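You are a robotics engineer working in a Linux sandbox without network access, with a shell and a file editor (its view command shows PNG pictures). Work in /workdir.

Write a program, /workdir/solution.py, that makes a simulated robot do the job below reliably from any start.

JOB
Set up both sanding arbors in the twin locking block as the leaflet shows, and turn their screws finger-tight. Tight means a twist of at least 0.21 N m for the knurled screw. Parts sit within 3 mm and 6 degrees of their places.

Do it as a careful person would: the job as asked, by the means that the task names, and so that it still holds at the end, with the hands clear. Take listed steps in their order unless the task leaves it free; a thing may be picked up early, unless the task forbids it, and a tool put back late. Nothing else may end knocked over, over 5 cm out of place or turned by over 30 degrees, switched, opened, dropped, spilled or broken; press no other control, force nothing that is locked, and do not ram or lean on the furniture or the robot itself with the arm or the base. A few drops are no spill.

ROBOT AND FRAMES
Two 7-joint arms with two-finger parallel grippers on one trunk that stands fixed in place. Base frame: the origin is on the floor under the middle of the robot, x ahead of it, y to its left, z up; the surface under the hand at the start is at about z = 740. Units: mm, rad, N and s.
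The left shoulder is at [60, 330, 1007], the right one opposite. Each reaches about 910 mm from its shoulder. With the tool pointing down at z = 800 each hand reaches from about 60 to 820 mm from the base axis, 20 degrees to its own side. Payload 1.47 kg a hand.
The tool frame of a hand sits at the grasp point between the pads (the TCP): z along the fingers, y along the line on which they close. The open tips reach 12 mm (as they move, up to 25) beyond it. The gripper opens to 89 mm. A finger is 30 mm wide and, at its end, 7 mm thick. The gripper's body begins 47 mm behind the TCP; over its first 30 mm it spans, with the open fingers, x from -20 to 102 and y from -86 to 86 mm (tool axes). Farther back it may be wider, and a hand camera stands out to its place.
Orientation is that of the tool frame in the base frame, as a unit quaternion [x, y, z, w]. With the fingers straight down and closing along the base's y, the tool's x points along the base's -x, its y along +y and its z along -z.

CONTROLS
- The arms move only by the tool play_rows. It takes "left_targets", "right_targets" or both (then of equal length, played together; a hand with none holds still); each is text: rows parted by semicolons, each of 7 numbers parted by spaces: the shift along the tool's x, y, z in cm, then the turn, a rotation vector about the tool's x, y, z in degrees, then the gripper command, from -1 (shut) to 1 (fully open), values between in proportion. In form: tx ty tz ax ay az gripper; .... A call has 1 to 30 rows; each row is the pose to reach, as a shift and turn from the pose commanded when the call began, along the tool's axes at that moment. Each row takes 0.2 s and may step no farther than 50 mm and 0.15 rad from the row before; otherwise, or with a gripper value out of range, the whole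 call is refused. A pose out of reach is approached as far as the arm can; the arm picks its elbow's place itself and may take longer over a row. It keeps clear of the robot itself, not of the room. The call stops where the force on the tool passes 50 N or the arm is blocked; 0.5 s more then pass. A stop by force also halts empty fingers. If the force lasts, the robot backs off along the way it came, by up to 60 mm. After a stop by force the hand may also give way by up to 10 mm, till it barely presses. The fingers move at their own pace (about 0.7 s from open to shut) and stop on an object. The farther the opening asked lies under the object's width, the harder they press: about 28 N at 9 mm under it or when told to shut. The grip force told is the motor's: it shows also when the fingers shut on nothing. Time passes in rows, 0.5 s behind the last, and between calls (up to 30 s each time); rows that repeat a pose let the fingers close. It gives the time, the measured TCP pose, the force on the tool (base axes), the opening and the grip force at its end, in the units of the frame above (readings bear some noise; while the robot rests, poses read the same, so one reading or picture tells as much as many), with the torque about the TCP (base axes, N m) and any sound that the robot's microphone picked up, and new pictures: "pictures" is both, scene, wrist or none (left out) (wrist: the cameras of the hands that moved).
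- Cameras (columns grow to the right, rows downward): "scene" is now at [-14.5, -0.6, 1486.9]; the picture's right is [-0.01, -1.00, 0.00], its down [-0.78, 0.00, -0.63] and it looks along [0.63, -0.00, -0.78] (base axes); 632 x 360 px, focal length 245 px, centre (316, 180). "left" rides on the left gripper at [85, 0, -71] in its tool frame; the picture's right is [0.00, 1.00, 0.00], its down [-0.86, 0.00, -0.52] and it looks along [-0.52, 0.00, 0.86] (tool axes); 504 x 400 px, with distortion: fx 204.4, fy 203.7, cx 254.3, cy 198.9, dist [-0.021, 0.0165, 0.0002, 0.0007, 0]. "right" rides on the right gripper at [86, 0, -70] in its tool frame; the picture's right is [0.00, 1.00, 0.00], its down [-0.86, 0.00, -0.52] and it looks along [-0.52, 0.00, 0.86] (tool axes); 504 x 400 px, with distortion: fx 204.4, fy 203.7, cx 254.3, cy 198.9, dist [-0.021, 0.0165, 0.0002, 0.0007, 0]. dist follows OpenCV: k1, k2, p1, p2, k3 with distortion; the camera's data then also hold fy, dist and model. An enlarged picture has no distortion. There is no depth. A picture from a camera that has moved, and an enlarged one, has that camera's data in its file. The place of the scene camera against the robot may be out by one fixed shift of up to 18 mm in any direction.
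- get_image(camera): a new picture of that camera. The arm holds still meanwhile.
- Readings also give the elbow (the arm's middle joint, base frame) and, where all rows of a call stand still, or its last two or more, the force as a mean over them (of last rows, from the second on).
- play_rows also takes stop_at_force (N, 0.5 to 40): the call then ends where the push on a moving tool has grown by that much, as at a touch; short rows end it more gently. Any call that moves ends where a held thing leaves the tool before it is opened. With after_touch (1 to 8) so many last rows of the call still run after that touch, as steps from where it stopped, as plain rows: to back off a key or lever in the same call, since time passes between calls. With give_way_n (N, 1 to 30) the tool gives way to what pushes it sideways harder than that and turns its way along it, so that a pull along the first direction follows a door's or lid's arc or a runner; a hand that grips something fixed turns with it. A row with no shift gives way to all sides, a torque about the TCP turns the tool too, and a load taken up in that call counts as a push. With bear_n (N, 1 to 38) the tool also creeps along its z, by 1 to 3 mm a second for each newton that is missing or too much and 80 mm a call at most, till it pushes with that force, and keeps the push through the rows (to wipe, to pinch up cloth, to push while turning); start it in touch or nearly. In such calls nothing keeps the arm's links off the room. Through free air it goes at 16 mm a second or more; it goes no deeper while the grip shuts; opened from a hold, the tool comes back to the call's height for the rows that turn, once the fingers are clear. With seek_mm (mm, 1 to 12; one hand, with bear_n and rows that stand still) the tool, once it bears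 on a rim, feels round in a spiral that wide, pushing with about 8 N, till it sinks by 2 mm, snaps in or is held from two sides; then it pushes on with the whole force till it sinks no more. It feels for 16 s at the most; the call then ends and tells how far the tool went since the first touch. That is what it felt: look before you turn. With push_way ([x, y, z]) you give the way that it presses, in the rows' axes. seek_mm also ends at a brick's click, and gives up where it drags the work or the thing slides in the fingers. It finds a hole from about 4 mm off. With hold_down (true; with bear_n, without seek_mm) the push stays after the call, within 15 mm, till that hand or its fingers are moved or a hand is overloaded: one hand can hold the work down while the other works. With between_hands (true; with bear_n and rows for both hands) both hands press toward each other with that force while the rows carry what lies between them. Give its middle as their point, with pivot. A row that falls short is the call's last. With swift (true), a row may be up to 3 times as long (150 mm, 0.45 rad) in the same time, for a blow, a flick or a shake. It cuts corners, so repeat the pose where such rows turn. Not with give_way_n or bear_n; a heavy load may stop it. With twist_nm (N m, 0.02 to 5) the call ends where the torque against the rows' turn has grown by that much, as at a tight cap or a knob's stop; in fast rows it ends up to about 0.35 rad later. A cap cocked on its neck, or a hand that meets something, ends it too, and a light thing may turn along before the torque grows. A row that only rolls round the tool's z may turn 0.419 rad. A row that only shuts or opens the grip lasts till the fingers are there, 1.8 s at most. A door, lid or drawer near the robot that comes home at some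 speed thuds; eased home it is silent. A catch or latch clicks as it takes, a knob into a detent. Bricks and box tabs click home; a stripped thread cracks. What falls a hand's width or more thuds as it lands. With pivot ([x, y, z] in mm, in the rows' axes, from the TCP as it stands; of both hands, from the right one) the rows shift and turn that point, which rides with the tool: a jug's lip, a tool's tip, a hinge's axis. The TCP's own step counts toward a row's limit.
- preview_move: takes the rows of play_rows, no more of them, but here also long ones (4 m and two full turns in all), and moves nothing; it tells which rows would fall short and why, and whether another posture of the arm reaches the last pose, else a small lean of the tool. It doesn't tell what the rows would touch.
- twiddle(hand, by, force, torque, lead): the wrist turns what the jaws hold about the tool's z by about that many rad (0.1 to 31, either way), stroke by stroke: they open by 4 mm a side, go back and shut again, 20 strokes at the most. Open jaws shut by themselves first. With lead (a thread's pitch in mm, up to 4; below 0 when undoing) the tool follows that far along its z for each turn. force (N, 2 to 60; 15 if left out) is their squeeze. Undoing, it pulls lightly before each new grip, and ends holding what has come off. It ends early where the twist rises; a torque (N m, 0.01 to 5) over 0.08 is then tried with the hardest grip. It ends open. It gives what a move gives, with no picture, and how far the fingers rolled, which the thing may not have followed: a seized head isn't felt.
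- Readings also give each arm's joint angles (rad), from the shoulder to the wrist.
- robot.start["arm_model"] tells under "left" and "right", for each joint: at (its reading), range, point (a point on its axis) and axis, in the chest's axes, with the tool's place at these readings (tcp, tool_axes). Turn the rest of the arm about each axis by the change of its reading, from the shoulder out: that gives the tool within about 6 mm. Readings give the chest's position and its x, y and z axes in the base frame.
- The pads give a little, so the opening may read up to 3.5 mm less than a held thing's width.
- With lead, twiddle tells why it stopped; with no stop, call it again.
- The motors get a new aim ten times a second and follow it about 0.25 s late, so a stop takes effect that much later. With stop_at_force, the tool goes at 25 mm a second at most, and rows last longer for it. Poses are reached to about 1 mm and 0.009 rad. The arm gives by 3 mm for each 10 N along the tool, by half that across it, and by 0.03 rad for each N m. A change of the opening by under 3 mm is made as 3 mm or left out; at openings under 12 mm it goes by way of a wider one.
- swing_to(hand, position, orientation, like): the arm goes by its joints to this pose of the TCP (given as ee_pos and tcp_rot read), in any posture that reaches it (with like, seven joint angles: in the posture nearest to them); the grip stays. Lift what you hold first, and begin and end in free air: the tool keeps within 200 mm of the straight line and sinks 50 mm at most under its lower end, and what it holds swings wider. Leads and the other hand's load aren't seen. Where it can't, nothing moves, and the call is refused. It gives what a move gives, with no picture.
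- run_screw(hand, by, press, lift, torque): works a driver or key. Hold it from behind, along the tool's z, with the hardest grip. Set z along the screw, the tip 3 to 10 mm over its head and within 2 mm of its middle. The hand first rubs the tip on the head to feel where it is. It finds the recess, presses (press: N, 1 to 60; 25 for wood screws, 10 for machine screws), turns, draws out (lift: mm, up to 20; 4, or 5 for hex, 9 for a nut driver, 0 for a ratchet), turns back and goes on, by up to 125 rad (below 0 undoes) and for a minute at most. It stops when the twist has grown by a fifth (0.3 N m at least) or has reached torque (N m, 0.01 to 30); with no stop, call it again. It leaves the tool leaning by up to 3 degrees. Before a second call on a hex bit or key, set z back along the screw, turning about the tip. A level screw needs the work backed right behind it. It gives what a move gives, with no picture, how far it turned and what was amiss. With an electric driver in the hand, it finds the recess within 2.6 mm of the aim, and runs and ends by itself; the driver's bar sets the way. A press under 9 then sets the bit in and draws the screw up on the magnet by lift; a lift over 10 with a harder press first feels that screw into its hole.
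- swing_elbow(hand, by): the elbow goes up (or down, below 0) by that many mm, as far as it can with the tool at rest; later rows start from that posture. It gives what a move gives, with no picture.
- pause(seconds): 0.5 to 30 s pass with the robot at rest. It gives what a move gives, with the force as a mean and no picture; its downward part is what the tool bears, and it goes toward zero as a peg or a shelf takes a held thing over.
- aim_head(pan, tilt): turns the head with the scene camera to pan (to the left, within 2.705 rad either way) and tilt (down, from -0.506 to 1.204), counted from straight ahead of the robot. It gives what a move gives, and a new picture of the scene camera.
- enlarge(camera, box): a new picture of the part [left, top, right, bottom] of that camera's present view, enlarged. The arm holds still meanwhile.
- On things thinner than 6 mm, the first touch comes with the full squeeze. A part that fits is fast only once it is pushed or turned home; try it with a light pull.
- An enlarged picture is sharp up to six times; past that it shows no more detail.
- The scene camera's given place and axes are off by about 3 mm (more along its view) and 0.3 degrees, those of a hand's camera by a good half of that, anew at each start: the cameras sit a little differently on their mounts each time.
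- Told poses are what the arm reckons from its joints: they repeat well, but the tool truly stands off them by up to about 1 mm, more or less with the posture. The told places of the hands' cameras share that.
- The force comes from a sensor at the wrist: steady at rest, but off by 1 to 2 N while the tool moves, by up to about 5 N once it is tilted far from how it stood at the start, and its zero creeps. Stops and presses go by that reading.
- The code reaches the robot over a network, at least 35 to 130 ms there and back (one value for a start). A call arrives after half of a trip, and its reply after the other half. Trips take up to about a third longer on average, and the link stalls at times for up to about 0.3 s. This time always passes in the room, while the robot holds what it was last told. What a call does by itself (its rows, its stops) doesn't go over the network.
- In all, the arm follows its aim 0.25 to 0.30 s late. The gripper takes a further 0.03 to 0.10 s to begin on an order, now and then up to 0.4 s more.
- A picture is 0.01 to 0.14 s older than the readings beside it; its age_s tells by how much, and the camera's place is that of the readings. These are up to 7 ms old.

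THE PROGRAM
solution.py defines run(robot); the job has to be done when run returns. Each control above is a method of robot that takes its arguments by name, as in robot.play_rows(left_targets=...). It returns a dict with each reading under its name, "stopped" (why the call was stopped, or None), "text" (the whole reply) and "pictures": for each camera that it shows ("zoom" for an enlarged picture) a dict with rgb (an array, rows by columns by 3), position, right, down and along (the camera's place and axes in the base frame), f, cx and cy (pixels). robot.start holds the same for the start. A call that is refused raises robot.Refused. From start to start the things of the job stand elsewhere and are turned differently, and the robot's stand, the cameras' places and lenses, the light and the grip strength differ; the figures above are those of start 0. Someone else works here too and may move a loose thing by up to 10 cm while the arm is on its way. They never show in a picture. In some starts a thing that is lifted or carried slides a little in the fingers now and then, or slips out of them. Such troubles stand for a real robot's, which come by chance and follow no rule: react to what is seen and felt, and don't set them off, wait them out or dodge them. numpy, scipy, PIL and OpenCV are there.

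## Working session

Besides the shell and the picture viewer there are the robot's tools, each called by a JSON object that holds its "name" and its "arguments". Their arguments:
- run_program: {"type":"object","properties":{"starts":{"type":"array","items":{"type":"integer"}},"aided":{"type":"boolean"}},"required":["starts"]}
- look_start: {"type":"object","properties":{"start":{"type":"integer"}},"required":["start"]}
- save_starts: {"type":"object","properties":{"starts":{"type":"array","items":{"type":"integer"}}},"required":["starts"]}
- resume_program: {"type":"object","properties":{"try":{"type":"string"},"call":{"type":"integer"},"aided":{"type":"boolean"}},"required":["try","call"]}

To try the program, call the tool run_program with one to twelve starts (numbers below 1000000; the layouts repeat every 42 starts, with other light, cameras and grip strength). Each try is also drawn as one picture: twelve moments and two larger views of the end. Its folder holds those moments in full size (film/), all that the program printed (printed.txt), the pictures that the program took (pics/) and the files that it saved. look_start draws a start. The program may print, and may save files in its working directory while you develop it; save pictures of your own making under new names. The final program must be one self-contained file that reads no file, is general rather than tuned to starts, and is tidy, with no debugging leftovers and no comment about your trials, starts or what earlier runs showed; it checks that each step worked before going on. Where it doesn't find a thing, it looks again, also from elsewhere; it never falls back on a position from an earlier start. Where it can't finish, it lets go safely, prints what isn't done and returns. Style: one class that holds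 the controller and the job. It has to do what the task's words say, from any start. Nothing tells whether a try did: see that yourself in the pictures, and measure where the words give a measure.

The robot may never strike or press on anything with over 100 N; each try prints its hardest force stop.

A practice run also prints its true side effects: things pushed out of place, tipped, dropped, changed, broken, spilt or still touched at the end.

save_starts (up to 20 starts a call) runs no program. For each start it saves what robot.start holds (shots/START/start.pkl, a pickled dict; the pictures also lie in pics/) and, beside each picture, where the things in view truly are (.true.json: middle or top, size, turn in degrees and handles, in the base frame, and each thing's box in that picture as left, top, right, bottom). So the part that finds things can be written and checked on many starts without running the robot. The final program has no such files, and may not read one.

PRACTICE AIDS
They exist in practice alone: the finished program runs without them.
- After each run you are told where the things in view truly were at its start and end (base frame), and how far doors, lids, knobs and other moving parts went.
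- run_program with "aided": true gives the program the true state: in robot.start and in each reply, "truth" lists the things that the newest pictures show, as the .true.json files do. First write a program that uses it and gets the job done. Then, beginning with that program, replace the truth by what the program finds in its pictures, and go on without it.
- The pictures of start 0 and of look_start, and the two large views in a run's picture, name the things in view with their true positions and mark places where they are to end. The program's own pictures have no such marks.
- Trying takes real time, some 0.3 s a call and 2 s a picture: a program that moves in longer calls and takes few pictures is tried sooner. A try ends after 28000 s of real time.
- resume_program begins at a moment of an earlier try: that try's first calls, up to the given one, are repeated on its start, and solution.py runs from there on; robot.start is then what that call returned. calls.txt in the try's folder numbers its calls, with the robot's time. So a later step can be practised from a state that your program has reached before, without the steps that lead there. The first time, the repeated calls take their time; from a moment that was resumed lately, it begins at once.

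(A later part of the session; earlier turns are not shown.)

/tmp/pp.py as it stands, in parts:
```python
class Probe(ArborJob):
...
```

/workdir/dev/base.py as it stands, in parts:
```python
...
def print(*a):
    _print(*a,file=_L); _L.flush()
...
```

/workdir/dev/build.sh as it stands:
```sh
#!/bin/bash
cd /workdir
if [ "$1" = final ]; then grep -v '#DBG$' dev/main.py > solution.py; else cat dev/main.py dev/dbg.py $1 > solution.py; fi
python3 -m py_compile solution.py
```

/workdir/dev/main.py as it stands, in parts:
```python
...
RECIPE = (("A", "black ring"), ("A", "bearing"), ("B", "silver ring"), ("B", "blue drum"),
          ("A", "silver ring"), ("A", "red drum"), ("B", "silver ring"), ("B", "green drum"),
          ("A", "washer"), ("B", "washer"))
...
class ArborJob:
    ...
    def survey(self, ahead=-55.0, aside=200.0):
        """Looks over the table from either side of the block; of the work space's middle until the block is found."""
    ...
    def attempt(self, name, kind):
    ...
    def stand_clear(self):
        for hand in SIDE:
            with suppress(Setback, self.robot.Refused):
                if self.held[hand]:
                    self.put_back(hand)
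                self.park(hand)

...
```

```bash
cd /workdir; grep -v '^\[[0-9]*\]   \.' runs/044_start39/log.txt | grep -v "locate \[\|stock\|fallen" | cut -c1-200; ls runs/039_start153; grep -n "SETBACK\|STEP" runs/039_start153/log.txt 2>/dev/null| tail -12; sed -n 275,325p runs/039_start153/calls.txt | paste - - - -
```

```text
[503] === STEP A red drum
[578] calib right [-0.82 -0.17 -0.13] [-0.02  0.   -0.  ] [597.91 -82.61 928.99] [ 0.8 -0.8  0.7 -1.1  1.  -0.3 -0.1 -0.3 -0.2 -1.4 -0.7  0.4  1.8  0.5 -0.6 -0.4 -0.1 -0.1 -0.1  0.  -0.  -0. ]
[584] spindle right A [597.25  49.52 929.  ]
[602] STUDY 3 {'kind': 'lying red drum', 'top': array([ 577.41, -436.83,  796.  ]), 'middle': array([ 577.41, -436.83,  768.  ]), 'axis': array([0.59, 0.81, 0.  ]), 'score': 0.7130336709046534}
[602] plan lying red drum right (10.652367366031317, -126.00000000000001, 0.0, 70)
[611] OUTLINE {'kind': 'lying red drum', 'top': array([ 577.41, -436.83,  796.  ]), 'middle': array([ 577.41, -436.83,  768.  ]), 'axis': array([0.59, 0.81, 0.  ]), 'score': 0.6371040402845864}
[619] grasp 56 53.5 8.8
[619] CLEAR PLACE 28.88 [423.  83. 767.] -131.31 307.97
[619] SETBACK Setback('the red drum has to be laid on its face first')
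[659] === STEP A red drum
[681] calib left [ 0.95 -0.17  0.59] [-0.05 -0.33  0.  ] [598.78  48.96 929.04] [ 0.2  0.3  1.  -0.7  0.2 -0.3  0.4 -0.9 -0.1 -0.5 -0.2  0.   0.1  0.3  0.3  0.5 -0.1  0.3 -0.2 -1.5  0.   0.1]
[688] spindle left A [599.05  49.04 929.  ]
[692] plan red drum left (11.964285714285714, -16.125310299300565, 0.0, 70)
[699] MEASURED True 1.0
[705] grasp 56 53.1 9.4
[706] held red drum expected [-1.35  0.    6.8 ] seen [-0.93 -0.28  6.74] tilt -1.95 0.96
[713] held red drum expected [-0.93 -0.28  6.74] seen [-1.03 -0.25  6.89] tilt -1.9 0.94
[713] moved in hand [-0.1   0.03  0.16] 0.06
[716] left 20.3
[721] left after seek 1.4
[728] touch red drum 0.69 [-0.1, 0.5, 0.7]
calls.txt
film
film.png
log.txt
pics
printed.txt
solution.py
56:[34] === STEP B arbor
127:[121] === STEP A arbor
177:[177] === STEP A black ring
248:[248] === STEP A bearing
295:[300] === STEP B silver ring
342:[349] === STEP B blue drum
375:[384] SETBACK Astray('the blue drum is not on the spindle')
386:[395] === STEP B blue drum
437:[463] SETBACK Astray('the blue drum is not on the spindle')
447:[474] === STEP B blue drum
275 449.6 s play_rows	276 450.6 s play_rows	277 456.5 s play_rows	278 457.3 s play_rows
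279 458.1 s play_rows	280 461.8 s play_rows	281 463.8 s play_rows	282 463.8 s get_image
283 463.9 s enlarge	284 464.8 s play_rows	285 469.9 s play_rows	286 470.7 s play_rows
287 470.8 s enlarge	288 473.3 s play_rows	289 474.1 s play_rows	290 474.1 s enlarge
291 476.7 s play_rows	292 476.7 s enlarge	293 477.5 s play_rows	294 477.6 s enlarge
295 481.2 s play_rows	296 482.0 s play_rows	297 482.0 s enlarge	298 484.0 s play_rows
299 484.8 s play_rows	300 484.8 s enlarge	301 489.4 s play_rows	302 491.9 s play_rows
303 492.7 s play_rows	304 492.8 s enlarge	305 496.1 s play_rows	306 499.0 s play_rows
307 499.8 s play_rows	308 499.8 s enlarge	309 504.6 s play_rows	310 507.7 s play_rows
311 508.5 s play_rows	312 508.5 s enlarge	313 511.7 s play_rows	314 514.9 s play_rows
315 515.6 s play_rows	316 515.7 s enlarge	317 519.4 s play_rows	318 520.1 s play_rows
319 520.2 s enlarge	320 522.8 s play_rows	321 523.5 s play_rows	322 523.6 s enlarge
323 527.2 s play_rows	324 529.0 s play_rows	325 529.0 s get_image	
```

```bash
cd /workdir; cat > /tmp/p.py <<'EOF'
def run(robot):
    j = Probe(robot, {'left': 89.0, 'right': 27.0},
              {'left': np.array([-0.22, 0.04, -2.08, -0.06, -0.05, 0]), 'right': np.array([2.79, 0.3, -5.11, -0.02, 0, 0.0])},
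              {'A': np.array([598.7, 47.4, 828]), 'B': np.array([598.6, -84.4, 828])})
    j.table_colour = {}
    for name, kind in RECIPE[:3]: j.stacks[name].append(kind)
    j.stands = {'screw': [np.array([656., -275, 783]), np.array([638, -332, 783])], 'arbor': [np.array([514., 224, 921]), np.array([588., 275, 921])]}
    j.to_do = [*RECIPE[3:], ('A', 'screw'), ('B', 'screw')]
    try:
        j.survey()
        j.attempt('B', 'blue drum')
    except Exception as e:
        import traceback; traceback.print_exc()
    j.stand_clear()
EOF
cat dev/probe.py /tmp/p.py > /tmp/pp.py; dev/build.sh /tmp/pp.py
```

```text
(no output)
```

{"name": "resume_program", "arguments": {"try": "039_start153", "call": 283}}

```text
start 153: the program ran to its end; ended at 692 s after 130 calls; force stops 0; side effects: none; picture: runs/045_start153/film.png
truly, at the start (base frame, mm): long arbor middle [514.0, 224.0, 835.0], turned -56.0 degrees; black distance ring middle [513.0, -87.0, 747.0], turned 90.0 degrees; guide bearing middle [413.0, 117.0, 746.0], turned 90.0 degrees; silver distance ring middle [517.0, -183.0, 744.0], turned 77.0 degrees; red sanding drum middle [439.0, -326.0, 750.0], turned 77.0 degrees; cup washer middle [478.0, 109.0, 745.0], turned 73.0 degrees; long arbor middle [588.0, 275.0, 835.0], turned -31.0 degrees; silver distance ring middle [410.0, 50.0, 744.0], turned 89.0 degrees; blue sanding drum middle [436.0, -131.0, 750.0], turned 102.0 degrees; silver distance ring middle [409.0, -49.0, 744.0], turned 74.0 degrees; green polishing drum middle [556.0, -255.0, 749.0], turned 99.0 degrees; cup washer middle [493.0, 40.0, 745.0], turned 109.0 degrees; knurled screw middle [656.0, -275.0, 764.0], turned 73.0 degrees; knurled screw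 middle [638.0, -332.0, 764.0], turned 73.0 degrees; arbor stand middle [551.0, 250.0, 780.0], turned -56.0 degrees
truly, at the end (base frame, mm): long arbor middle [598.0, -84.0, 843.0], turned -91.0 degrees; black distance ring middle [598.0, 48.0, 877.0], turned 94.0 degrees; guide bearing middle [598.0, 49.0, 891.0], turned 43.0 degrees; silver distance ring middle [598.0, -84.0, 874.0], turned 69.0 degrees; red sanding drum middle [439.0, -326.0, 750.0], turned 77.0 degrees; cup washer middle [478.0, 109.0, 745.0], turned 73.0 degrees; long arbor middle [598.0, 48.0, 843.0], turned -89.0 degrees; silver distance ring middle [410.0, 50.0, 744.0], turned 89.0 degrees; blue sanding drum middle [598.0, -84.0, 889.0], turned -150.0 degrees; silver distance ring middle [409.0, -49.0, 744.0], turned 74.0 degrees; green polishing drum middle [556.0, -255.0, 749.0], turned 99.0 degrees; cup washer middle [493.0, 44.0, 745.0], turned 111.0 degrees; knurled screw middle [656.0, -275.0, 764.0], turned 73.0 degrees; knurled screw middle [638.0, -332.0, 764.0], turned 73.0 degrees; brown mailer left inner wall middle [348.0, -524.0, 741.0], turned to 0.0 degrees (shut 90.0, open 0.0); left sprung finger middle [537.0, 620.0, 849.0], turned to -0.0 degrees (shut 0.0, open 16.0)
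truly, parts that move: left sprung finger turns from 0 (shut) to 16 (open) degrees: -0 at the start, -0 to -0 on the way, -0 at the end; brown mailer left inner wall turns from 90 (shut) to 0 (open) degrees: 0 at the start, 0 to 0 on the way, 0 at the end; brown mailer left wall top turns from 90 (shut) to 0 (open) degrees: 0 at the start, 0 to 0 on the way, 0 at the end
```

```bash
cd /workdir; grep -v '^\[[0-9]*\]   \.' runs/045_start153/log.txt | grep -v "locate \[\|stock\|fallen" | cut -c1-200; grep -l "plan lying screw\|plan upturned" runs/*/log.txt; for r in $(grep -l "plan lying screw\|plan upturned" runs/03[3-9]*/log.txt runs/04*/log.txt); do echo == $r; grep "SETBACK\|plan lying\|plan upturned" $r | cut -c1-120; done
```

```text
[475] === STEP B blue drum
[540] spindle right B [598.54 -84.47 929.  ]
[555] STUDY 3 {'kind': 'lying blue drum', 'top': array([466.05, -44.24, 796.  ]), 'middle': array([466.05, -44.24, 768.  ]), 'axis': array([-0.59,  0.81,  0.  ]), 'score': 0.6129258174449522}
[555] plan lying blue drum right (11.012343378448847, -54.0, 0.0, 70)
[565] OUTLINE {'kind': 'lying blue drum', 'top': array([466.05, -44.24, 796.  ]), 'middle': array([466.05, -44.24, 768.  ]), 'axis': array([-0.67,  0.74,  0.  ]), 'score': 0.5833422677182636}
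[572] grasp 56 53.1 5.5
[572] CLEAR PLACE 11.99 [493.63 -38.42 767.  ] -146.08 332.03
[572] SETBACK Setback('the blue drum has to be laid on its face first')
[614] === STEP B blue drum
[623] plan blue drum right (11.784126984126926, 8.882460616393416, 0.0, 70)
[630] MEASURED False 0.0
[630] SETBACK Missing('the blue drum is no longer there')
[643] === STEP B blue drum
[651] plan blue drum right (11.714285714285714, -10.250333887042089, 0.0, 70)
[659] MEASURED True 1.0
[664] grasp 56 53.9 8.0
[665] held blue drum expected [-1.62  0.    6.9 ] seen [-2.35 -0.39  7.21] tilt -2.02 0.96
[672] held blue drum expected [-2.35 -0.39  7.21] seen [-2.46 -0.41  7.35] tilt -2.47 0.94
[672] moved in hand [-0.1  -0.02  0.14] -0.45
[677] left -0.1
[686] touch blue drum 0.59 [0.1, 0.5, 0.3]
runs/021_start12/log.txt
runs/021_start15/log.txt
runs/021_start17/log.txt
runs/024_start43/log.txt
runs/028_start56/log.txt
runs/038_start141/log.txt
== runs/038_start141/log.txt
[1051] plan upturned screw right (-11.04139191149892, -311.86534090193356, -12.0, 42)
```

```bash
cd /workdir; grep -v '^\[[0-9]*\]   \.' runs/038_start141/log.txt | grep -v "locate \[" | cut -c1-200 | head -30; sed -n '/^def run(robot)/,$p' runs/038_start141/solution.py | tail -22; head -3 runs/038_start141/calls.txt; grep -c . runs/038_start141/calls.txt; grep -n -i "resum\|repeat" runs/038_start141/calls.txt | head; for r in 021_start12 021_start15 021_start17 024_start43 028_start56; do echo == $r; grep "SETBACK\|plan lying\|plan upturned\|STEP . screw" runs/$r/log.txt | cut -c1-120; done
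```

```text
[1026] screws [('lying screw', [563.0, 413.0, 758.0], -0.15)]
[1026] stock []
[1026] screws []
[1026] stock [('screw', [673.0, -263.0], 0.57)]
[1026] === STEP B screw
[1034] spindle right B [597.88 -83.76 935.5 ]
[1039] screws [('screw', [681.0, -266.0, 777.0], 0.75)]
[1039] stock [('screw', [681.0, -266.0], 0.75)]
[1051] STUDY 3 {'kind': 'upturned screw', 'top': array([ 688.03, -268.04,  777.  ]), 'head': array([ 688.03, -268.04,  746.  ]), 'axis': array([0., 0., 1.]), 'score': 0.8354467218533}
[1051] plan upturned screw right (-11.04139191149892, -311.86534090193356, -12.0, 42)
[1063] SCREW {'kind': 'upturned screw', 'top': array([ 688.03, -268.04,  777.  ]), 'head': array([ 688.03, -268.04,  746.  ]), 'axis': array([0., 0., 1.]), 'score': 0.759225281354193}
[1074] grasp 8 7.6 27.4
[1106] handover miss [-0.33  0.17 -0.58]
[1107] grasp 28 27.7 28.3
[1133] held screw expected [-2.61  0.   12.46] seen [-3.3  -0.48 11.8 ] tilt -0.57 0.5
[1133] moved in hand [-0.69 -0.48 -0.66] -0.57
[1136] screw depth 0.3
[1142] screw depth after seek 13.1
[1155] locate_over [-0.38 -1.93 24.7 ] 0.66 0.58
[1224] TWIDDLE 21.12 7 None
[1238] locate_over [-0.05 -1.36 20.85] 0.49 0.55
[1303] TWIDDLE 16.93 7 it turns too hard, or the strokes slip, at about 0.29 N m
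[1316] locate_over [-0.19 -1.44 17.42] 0.59 0.57
[1321] grasp 28 28.1 27.9
[1322]    twist 0.19 0.0 28.1
[1324]    twist 0.2 0.0 28.1
[1325]    twist 0.22 0.0 27.4
[1327]    twist 0.23 0.0 27.4
[1328]    twist 0.25 0.0 27.4
[1329]    twist 0.26 0.0 27.4
                    f=picture["f"], cx=picture["cx"], cy=picture["cy"], size=picture["rgb"].shape[1::-1])
        self.camera_error = {h: np.r_[e[:3], np.radians(e[3:])] for h, e in (errors or {}).items()}
        self.table_colour = {h: np.array([150., 115, 90]) for h in SIDE}
        self.sockets = sockets or {'A': np.array([598., 49, 828]), 'B': np.array([598., -82.5, 828])}
        self.spindles = {hand: {} for hand in SIDE}
        self.stacks = {"A": [], "B": []}
        self.overviews = []; self.things = []; self.stands = {}; self.to_do = []; self.failed_grasps = []
        self.placed_by = None
def run(robot):
    j = Probe(robot, {'left': 46.0, 'right': 44.0},
              {'left': np.array([-0.02, 1.83, -0.98, 0.12, -0.07, -0.03]), 'right': np.array([0.58, 0, -4.38, -0.1, -0.24, 0.0])},
              {'A': np.array([597.26, 49.69, 828]), 'B': np.array([597.56, -81.95, 828])})
    j.table_colour = {}
    for name, kind in RECIPE: j.stacks[name].append(kind)
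    j.stands = {'screw': [np.array([630., -250, 783]), np.array([661.5, -301, 783])], 'arbor': [np.array([540., 241, 921]), np.array([630., 233, 921])]}
    j.to_do = [('B', 'screw')]
    try:
        j.survey()
        j.attempt('B', 'screw')
    except Exception as e:
        print(repr(e))
    j.stand_clear()
1 2.2 s play_rows
2 3.9 s swing_to
3 6.5 s play_rows
666
== 021_start12
[406] === STEP A screw
[438] plan upturned screw right (11.964285714285714, -21.52962062884161, 0.0, 42)
[747] === STEP B screw
[776] plan upturned screw right (11.964285714285714, 25.44813563514272, 0.0, 42)
== 021_start15
[394] === STEP A screw
[431] plan lying screw right (9.773425856184609, -135.0, 0.0, 42)
[692] === STEP B screw
[720] plan upturned screw right (11.964285714285714, 25.62526579219724, 0.0, 42)
== 021_start17
[395] === STEP A screw
[424] plan upturned screw left (11.964285714285714, -9.599373443781985, 0.0, 42)
[731] === STEP B screw
[743] SETBACK Setback('the screw is no longer there')
[743] === STEP B screw
[760] SETBACK Setback('the screw is no longer there')
[760] === STEP B screw
[802] SETBACK Missing('the screw is no longer there')
[813] === STEP B screw
[841] plan upturned screw right (6.8436630105961, -51.71821641008597, 0.0, 42)
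== 024_start43
[285] SETBACK Missing('the fingers did not close on it')
[428] SETBACK Astray('the silver ring is not on the spindle')
[716] === STEP A screw
[766] SETBACK Astray('the screw is not in the arbor')
[775] === STEP A screw
[804] plan upturned screw right (-1.982566268918164, -111.45541302453225, -12.0, 42)
[1115] === STEP B screw
== 028_start56
[236] SETBACK Missing('the hand met something on the way down')
[701] SETBACK Setback('the washer does not go onto the spindle')
[841] === STEP A screw
[1120] === STEP B screw
[1176] SETBACK Astray('the screw is not in the arbor')
[1188] === STEP B screw
[1214] plan lying screw right (-1.7067112302937797, -126.00000000000001, 24.0, 42)
```

```bash
cd /workdir; sed -n '/^class Probe/,$p' runs/021_start15/solution.py | tail -45 | cut -c1-200; grep -v '^\[[0-9]*\]   \.' runs/021_start15/log.txt | grep -v "locate \[" | cut -c1-200 | head -40; awk '$2>370 && $2<402' runs/021_start15/calls.txt | paste - - - -
```

```text
[3] UNTANGLE left [0.771, -0.808, -0.639, 2.215, -0.449, 1.616, -2.292] [0.152, -0.609, -0.271, 2.241, -0.155, 1.489, -2.627]
[7] UNTANGLE right [0.913, -0.883, -0.698, 2.197, -0.52, 1.681, -2.201] [0.169, -0.607, -0.279, 2.234, -0.162, 1.499, -2.616]
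[24] stock [('arbor', [543.0, 243.0], 0.97), ('arbor', [633.0, 235.0], 0.95), ('bearing', [411.0, 142.0], 0.99), ('silver ring', [419.0, -19.0], 0.99), ('silver ring', [485.0, 99.0], 0.99), ('washer',
[24] stock [('blue drum', [426.0, -185.0], 0.99), ('red drum', [432.0, -305.0], 0.99), ('green drum', [532.0, -300.0], 0.99), ('silver ring', [503.0, -111.0], 0.99), ('silver ring', [416.0, -19.0], 0.
[24] stock [('arbor', [542.0, 243.0], 0.92), ('arbor', [633.0, 235.0], 0.81), ('blue drum', [429.0, -186.0], 0.99), ('bearing', [410.0, 142.0], 0.98), ('silver ring', [419.0, -19.0], 0.99), ('silver r
[24] stock [('blue drum', [426.0, -184.0], 0.99), ('red drum', [432.0, -304.0], 0.99), ('bearing', [408.0, 142.0], 0.98), ('green drum', [531.0, -298.0], 0.97), ('silver ring', [417.0, -18.0], 0.99), 
[24] === STEP B arbor
[49] calib left [ 1.03 -0.17  1.45] [ 0.1  -0.07  0.  ] [630.38 234.09 921.07] [ 0.4 -0.1  1.3 -0.8  0.1  0.3 -0.5 -0.5 -0.1 -0.2  0.7 -0.2  0.1  0.1 -0.7  0.5 -0.1  0.7  0.4 -0.3  0.   0.1]
[62] flats (19.599066640655053, 5.457682712495565, array([631.52, 234.3 , 919.9 ]))
[62] carry 105.48 12.0 -19.64
[72] grasp 22 21.8 27.7
[78] arbor in hand [-0.04  1.17 27.41] [0. 0. 1.]
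[84] arbor left -0.09
[89] arbor seated [ 0.31  0.3  -0.08]
[89] === STEP A arbor
[94] flats (-5.177177616950502, 7.208920462880429, array([542.24, 242.36, 919.52]))
[94] carry 4.69 0.0 5.13
[101] grasp 22 21.5 28.3
[107] arbor in hand [-1.93  0.   26.99] [-0.02 -0.    1.  ]
[114] arbor left -0.01
[119] arbor seated [ 0.88  0.69 -0.47]
[139] calib right [ 1.13 -0.62 -2.71] [-0.1  -0.18  0.02] [598.49 -83.34 928.9 ] [ 0.3  0.2  0.8 -1.8 -0.9 -0.8  1.4  0.5  0.8 -1.   0.  -0.1  0.2  0.2  0.4  0.6 -0.3 -1.4 -0.4 -0.8  0.1 -0.2]
[139] === STEP A washer
[148] spindle left A [599.65  50.   929.  ]
[150] stock [('silver ring', [483.0, 99.0], 0.99), ('washer', [509.0, 32.0], 0.98), ('washer', [546.0, 146.0], 0.98)]
[150] plan washer left (7.46699411969681, 79.22739021770991, 0.0, 48)
[165] grasp 34 32.9 28.6
[166] held washer expected [ 0.3 -0.  16.2] seen [ 0.94  0.24 15.42] tilt -0.19 0.96
[174] held washer expected [ 0.94  0.24 15.42] seen [ 1.    0.26 15.36] tilt 0.23 0.91
[174] moved in hand [ 0.06  0.02 -0.06] 0.42
[177] left 0.4
[180] washer [ 0.87 -0.07  0.  ]
[180] === STEP B washer
[189] spindle left B [598.93 -82.36 929.  ]
[196] stock [('silver ring', [483.0, 99.0], 1.0), ('silver ring', [418.0, -19.0], 1.0), ('silver ring', [506.0, -112.0], 0.99), ('washer', [509.0, 32.0], 0.98), ('black ring', [518.0, -38.0], 0.83)]
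[196] plan washer left (2.9642857142857144, -16.092736170828417, -12.0, 48)
[208] grasp 34 33.3 27.6
[209] held washer expected [ 5.57  0.   18.75] seen [ 4.34  0.47 19.12] tilt 0.05 0.6
[216] held washer expected [ 4.34  0.47 19.12] seen [ 4.18  0.5  19.42] tilt -0.02 0.57
[216] moved in hand [-0.16  0.03  0.3 ] -0.07
211 379.5 s play_rows	212 381.1 s play_rows	213 384.6 s play_rows	214 385.5 s play_rows
215 388.7 s play_rows	216 391.4 s play_rows	217 391.4 s enlarge	218 394.2 s play_rows
219 394.2 s enlarge	220 397.3 s get_image	221 400.0 s play_rows	222 401.7 s swing_to
```

```bash
cd /workdir; tail -40 runs/021_start15/solution.py | cut -c1-220; grep -v '^\[[0-9]*\]   \.' runs/021_start15/log.txt | grep -v "locate \[\|twist" | cut -c1-220 | sed -n 41,75p
```

```text
def _scene(self):
    c = self.robot.get_image(camera='scene')['pictures']['scene']
    v = np.array([560, 0, 800.]) - c['position']; z = v @ c['along']
    u, w = c['cx'] + c['f'] * (v @ c['right']) / z, c['cy'] + c['f'] * (v @ c['down']) / z
    self.robot.enlarge(camera='scene', box=[int(u - 110), int(w - 62), int(u + 110), int(w + 62)]); _n[0] += 1
ArborJob.log = _log; ArborJob.dbg_state = _st; ArborJob.dbg_pic = _pic; ArborJob.dbg_scene = _scene
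import json
class P(ArborJob):
    def tell(self, tag):
        t = [(x['centre'], x['tilt']) for x in self.robot.get_image(camera='right')['truth'] if tag in x['name'] and 'stand' not in x['name']]
        self.log('TRUTH', json.dumps(t))
    def stack_top_height(self, name):
        return super().stack_top_height(name) - 1.5
def run(robot):
    j = P(robot); j.to_do = [("B", "arbor"), ("A", "arbor"), ("A", "washer"), ("B", "washer"), ("A", "screw"), ("B", "screw")]
    for n, k in RECIPE[:8]: j.stacks[n].append(k)
    for h in SIDE: j.untangle(h)
    j.search(lambda: j.sockets)
    seed = int(robot.start['left_ee_pos'][0] * 10); rng = np.random.default_rng(seed)
    try:
        for _ in range(2): j.attempt(*j.to_do[0]); j.to_do.pop(0)
        j.calibrate('right', j.arbor_top('B'))
        for _ in range(2): j.attempt(*j.to_do[0]); j.to_do.pop(0)
        for k, s in enumerate([t for t in j.known('screw') if t['score'] > .5]):
            j.take_part('right', 'screw', s['top'], 'B'); j.rise('right', 900, step=25)
            if k == 1:
                keep = PARTS['screw']; PARTS['screw'] = dict(width=8, height=20)
                j.turn_over('right', 'A', 'screw'); PARTS['screw'] = keep
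                j.put_back('left'); j.park('left')
            else:
                cands = [np.array([x, y, 760.]) for x in range(480, 640, 15) for y in range(-320, -160, 15)]
                at = max(cands, key=lambda c: j.clearance(c[None], None))
                yaw = j.wrist_yaw('right', at, rng.uniform(20, 200))
                j.move('right', np.array([*at[:2], 900]), yaw, 0)
                j.move('right', np.array([*at[:2], 815]), yaw, 24); j.set_fingers('right', 44)
            j.survey(); j.tell('screw')
        while j.to_do: j.attempt(*j.to_do[0]); j.to_do.pop(0)
    except (GiveUp, Setback) as e:
        j.log('ERR', repr(e))
    j.stand_clear(); j.dbg_scene()
[218] left 0.4
[230] washer [0.19 0.55 0.  ]
[240] screws []
[240] stock [('green drum', [532.0, -301.0], 0.99), ('screw', [663.0, -300.0], 0.7), ('screw', [631.0, -249.0], 0.66)]
[240] plan screw right (11.964285714285714, -9.419054449151488, 0.0, 42)
[252] grasp 28 27.8 28.2
[253] held screw expected [-0.16 -0.   11.4 ] seen [-0.89 -0.16 12.06] tilt -0.96 0.41
[273] screws [('screw', [548.0, 244.0, 803.0], 0.58), ('lying screw', [578.0, 414.0, 758.0], -0.13)]
[273] stock [('bearing', [411.0, 142.0], 0.99), ('silver ring', [484.0, 99.0], 0.99), ('silver ring', [419.0, -19.0], 0.99), ('black ring', [519.0, -38.0], 0.82), ('bearing', [668.0, 240.0], 0.48), ('screw', [548.0, 244.
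[273] screws []
[273] stock [('blue drum', [426.0, -185.0], 0.99), ('red drum', [432.0, -306.0], 0.99), ('green drum', [533.0, -301.0], 0.99), ('silver ring', [504.0, -110.0], 0.99), ('silver ring', [416.0, -18.0], 0.99), ('black ring',
[273] TRUTH [[[508.0, -214.0, 750.0], 67], [[662.0, -300.0, 764.0], 0]]
[279] screws []
[279] stock [('screw', [663.0, -300.0], 0.62)]
[279] plan screw right (11.607142857142858, -44.6622301714943, 0.0, 42)
[292] grasp 28 27.4 28.1
[292] held screw expected [ 0.03 -0.   11.  ] seen [-1.38 -0.05 11.72] tilt -1.38 0.39
[324] handover miss [-0.31 -0.1  -0.62]
[325] grasp 8 7.0 28.0
[394] screws [('screw', [548.0, 245.0, 803.0], 0.66), ('lying screw', [568.0, 414.0, 758.0], -0.08), ('screw', [653.0, 239.0, 783.0], 0.62)]
[394] stock [('bearing', [411.0, 142.0], 0.99), ('silver ring', [419.0, -19.0], 1.0), ('silver ring', [484.0, 98.0], 1.0), ('black ring', [519.0, -39.0], 0.83), ('screw', [455.0, 49.0], 0.73), ('screw', [548.0, 245.0], 0
[394] screws []
[394] stock [('red drum', [432.0, -306.0], 0.99), ('blue drum', [426.0, -185.0], 0.99), ('green drum', [533.0, -301.0], 0.99), ('silver ring', [504.0, -110.0], 0.99), ('silver ring', [416.0, -18.0], 0.99), ('black ring',
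[394] TRUTH [[[508.0, -214.0, 750.0], 67], [[453.0, 39.0, 758.0], 180]]
[394] === STEP A screw
[401] UNTANGLE right [0.997, -0.941, -0.726, 2.192, -0.567, 1.717, -2.143] [0.164, -0.604, -0.283, 2.236, -0.152, 1.496, -2.627]
[415] spindle right A [599.56  49.37 934.  ]
[419] screws [('lying screw', [502.0, -62.0, 784.0], 0.48)]
[419] stock [('red drum', [432.0, -306.0], 0.99), ('blue drum', [426.0, -185.0], 0.99), ('green drum', [533.0, -301.0], 0.98), ('silver ring', [504.0, -110.0], 0.99), ('screw', [495.0, -222.0], 0.44), ('lying screw', [50
[431] STUDY 3 {'kind': 'lying screw', 'top': array([ 497.18, -225.35,  757.54]), 'score': 0.6215629453413766, 'head': array([ 501.08, -221.44,  755.2 ]), 'axis': array([-0.65, -0.65,  0.39])}
[431] plan lying screw right (9.773425856184609, -135.0, 0.0, 42)
[439] SCREW {'kind': 'lying screw', 'top': array([ 497.39, -225.95,  757.54]), 'score': 0.7453218335543554, 'head': array([ 501.08, -221.84,  755.2 ]), 'axis': array([-0.62, -0.68,  0.39])}
[448] grasp 28 27.8 28.0
[462] moved in hand [0. 0. 0.] 0.0
[464] screw depth 2.49
```

```bash
cd /workdir; cat > /tmp/p.py <<'EOF'
class P(Probe):
    def stack_top_height(self, name):
        return super().stack_top_height(name) - 1.5
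def run(robot):
    j = P(robot, {'left': 89.0, 'right': 89.0},
              {'left': np.array([1.03, -0.17, 1.45, 0.1, -0.07, 0]), 'right': np.array([1.13, -0.62, -2.71, -0.1, -0.18, 0.02])},
              {'A': np.array([598.8, 49.3, 828]), 'B': np.array([598.3, -83.0, 828])})
    j.table_colour = {}
    for name, kind in RECIPE: j.stacks[name].append(kind)
    j.stands = {'screw': [np.array([631., -249, 783]), np.array([663, -300, 783])], 'arbor': [np.array([542., 242, 921]), np.array([631., 234, 921])]}
    j.to_do = [('A', 'screw'), ('B', 'screw'), *RECIPE[:8]]
    try:
        j.survey()
        for _ in range(2):
            j.attempt(*j.to_do[0]); j.to_do.pop(0)
    except Exception as e:
        import traceback; traceback.print_exc()
    j.stand_clear()
EOF
cat dev/probe.py /tmp/p.py > /tmp/pp.py; dev/build.sh /tmp/pp.py
```

```text
(no output)
```

{"name": "resume_program", "arguments": {"try": "021_start15", "call": 220}}

```text
start 15: the program ran to its end; ended at 1065 s after 215 calls; force stops 0; side effects: none; picture: runs/046_start15/film.png
truly, at the start (base frame, mm): long arbor middle [540.0, 241.0, 835.0], turned -95.0 degrees; black distance ring middle [517.0, -38.0, 747.0], turned 91.0 degrees; guide bearing middle [409.0, 142.0, 746.0], turned 91.0 degrees; silver distance ring middle [504.0, -111.0, 744.0], turned 86.0 degrees; red sanding drum middle [432.0, -305.0, 750.0], turned 81.0 degrees; cup washer middle [545.0, 145.0, 745.0], turned 93.0 degrees; long arbor middle [630.0, 233.0, 835.0], turned -70.0 degrees; silver distance ring middle [482.0, 99.0, 744.0], turned 122.0 degrees; blue sanding drum middle [425.0, -185.0, 750.0], turned 72.0 degrees; silver distance ring middle [417.0, -19.0, 744.0], turned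 109.0 degrees; green polishing drum middle [532.0, -301.0, 749.0], turned 58.0 degrees; cup washer middle [507.0, 32.0, 745.0], turned 104.0 degrees; knurled screw middle [631.0, -249.0, 764.0], turned 121.0 degrees; knurled screw middle [662.0, -300.0, 764.0], turned 121.0 degrees; arbor stand middle [585.0, 237.0, 780.0], turned -95.0 degrees; screw stand middle [647.0, -275.0, 753.0], turned -59.0 degrees
truly, at the end (base frame, mm): long arbor middle [598.0, 49.0, 843.0], turned -92.0 degrees; black distance ring middle [517.0, -38.0, 747.0], turned 91.0 degrees; guide bearing middle [409.0, 142.0, 746.0], turned 91.0 degrees; silver distance ring middle [504.0, -111.0, 744.0], turned 86.0 degrees; red sanding drum middle [432.0, -305.0, 750.0], turned 81.0 degrees; cup washer middle [598.0, 49.0, 929.0], turned 5.0 degrees; long arbor middle [598.0, -83.0, 843.0], turned -92.0 degrees; silver distance ring middle [482.0, 99.0, 744.0], turned 122.0 degrees; blue sanding drum middle [425.0, -185.0, 750.0], turned 72.0 degrees; silver distance ring middle [417.0, -19.0, 744.0], turned 109.0 degrees; green polishing drum middle [532.0, -301.0, 749.0], turned 58.0 degrees; cup washer middle [598.0, -83.0, 929.0], turned 98.0 degrees; knurled screw middle [598.0, -83.0, 933.0], turned 129.0 degrees; knurled screw middle [598.0, 49.0, 933.0], turned -35.0 degrees; brown mailer left inner wall middle [348.0, -524.0, 741.0], turned to 0.0 degrees (shut 90.0, open 0.0); left sprung finger middle [537.0, 620.0, 849.0], turned to -0.0 degrees (shut 0.0, open 16.0)
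truly, parts that move: left sprung finger turns from 0 (shut) to 16 (open) degrees: -0 at the start, -0 to -0 on the way, -0 at the end; brown mailer left inner wall turns from 90 (shut) to 0 (open) degrees: 0 at the start, 0 to 0 on the way, 0 at the end; brown mailer left wall top turns from 90 (shut) to 0 (open) degrees: 0 at the start, 0 to 0 on the way, 0 at the end
```

```bash
cd /workdir; grep "SETBACK\|plan \|FIRM" runs/046_start15/log.txt | cut -c1-150; cp dev/main.py dev/main_v14.py; dev/build.sh final; wc -l solution.py; awk 'length>120' solution.py; grep -n "self.log\|dbg\|DBG\|open(\|self.fits" solution.py; python3 - <<'EOF'
import ast,re
src=open('/workdir/solution.py').read(); t=ast.parse(src)
names=[n.name for n in ast.walk(t) if isinstance(n,(ast.FunctionDef,ast.ClassDef))]
names+=[x.id for n in t.body if isinstance(n,ast.Assign) for tg in n.targets for x in ast.walk(tg) if isinstance(x,ast.Name)]
names+=[a.asname or a.name for n in t.body if isinstance(n,(ast.Import,ast.ImportFrom)) for a in n.names]
print('unused:',[n for n in names if len(re.findall(r'\b'+n+r'\b',src))<2])
for f in ast.walk(t):
    if isinstance(f,ast.FunctionDef):
        st={x.id for x in ast.walk(f) if isinstance(x,ast.Name) and isinstance(x.ctx,ast.Store)}|{a.arg for a in f.args.args}
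        ld={x.id for x in ast.walk(f) if isinstance(x,ast.Name) and isinstance(x.ctx,ast.Load)}
        u=st-ld-{'_','self','cls'}
        if u: print(f.name,u)
EOF
grep -n "#" solution.py | cut -c1-140
```

```text
[429] plan upturned screw left (11.964285714285714, -18.8455338326173, 0.0, 42)
[734] FIRM [0.15, 0.42, 0.24, 0.32, 0.35, 0.18, 0.49]
[755] FIRM [0.24, 0.45, 0.33, 0.25, 0.4]
[782] plan lying screw right (9.339614022945192, -135.0, 0.0, 42)
[1033] FIRM [0.32, 0.12, 0.41, 0.25, 0.33, 0.33, 0.2, 0.48]
[1058] FIRM [0.35, 0.24, 0.46, 0.33, 0.21, 0.39, 0.26, 0.46]
1552 solution.py
641:    def lies_open(self, view, place, kind):
657:                if self.looks_like(view, place, kind) < 0.8 or not self.lies_open(view, place, kind):
678:            if any(self.covers(view, other, place) for other in like + found) or not self.lies_open(view, place, kind):
unused: ['__init__']
21:# Loose parts. rims: (radius, depth under the top) of the edges that show from above.
22:# band: the radii between which the top has its colour. side: the colour of its outline, where that is another.
42:# Colours as (hue, its tolerance, least saturation) in the plane of log(red/green) and log(blue/green).
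45:# The leaflet's steps 3 to 5, in their order.
49:# A part that lies on its rim is taken by its upper half, and no more of its height counts.
59:ARBOR_STAND_TOP = TABLE + 181     # top of an arbor that stands in its stand
60:ARBOR_SEATED_TOP = TABLE + 189    # and of one that is locked in the block
61:ARBOR_GRIP = 26.0                 # how far under its top an arbor is gripped
62:SCREW_STAND_TOP = TABLE + 43      # top of a screw that stands in its stand
64:# The screw as cylinders: radius, and from where to where along its axis, from the middle of its head.
66:# The ways in which a screw comes to rest: the tilt of its axis, and the height of the middle of its head.
70:TIGHT_NM = 0.27                   # the job asks for 0.21; the rest allows for the wrist sensor
71:FIRM_NM = 0.4                     # about the most that the fingers can pass on
72:SNUG_NM = 0.35                    # where twiddling ends and the slow, measured strokes begin
73:RESISTING_NM = 0.15               # more than a free-running screw takes
75:SOUND_FIT = 0.33                  # the share of its rims that fits where a part is level
76:SEATED_WITHIN = 2.4               # how far above its place the finger tips may feel a part that is down
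77:# Where a part's rims seem to be in the fingers, from their true place, in the tool frame.
83:STROKE = 120.0                    # how far the wrist turns a screw with one grip
84:# Leans of the hand: the easy ones, either way, and those that point it outward to reach farther.
87:LAYING_LEAN = 54.0                # the lean with which a part that was taken from its rim is laid on its face
89:# The arm: shoulder to wrist when stretched, and the wrist's place behind and beside the TCP.
91:FOLDED_SPARE = 340.0              # with more reach to spare than this, the arm is folded up tightly
139:    # ------------------------------------------------------------------ moving
388:    # ----------------------------------------------------------------- cameras
594:    # ----------------------------------------------------------- finding things
807:    # -------------------------------------------------------------- keeping clear
910:    # ------------------------------------------------------------------- arbors
1036:    # ---------------------------------------------------------------- measuring
1102:    # -------------------------------------------------------------- loose parts
1398:    # ------------------------------------------------------------------- screws
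1501:    # ------------------------------------------------------------------ the job
```

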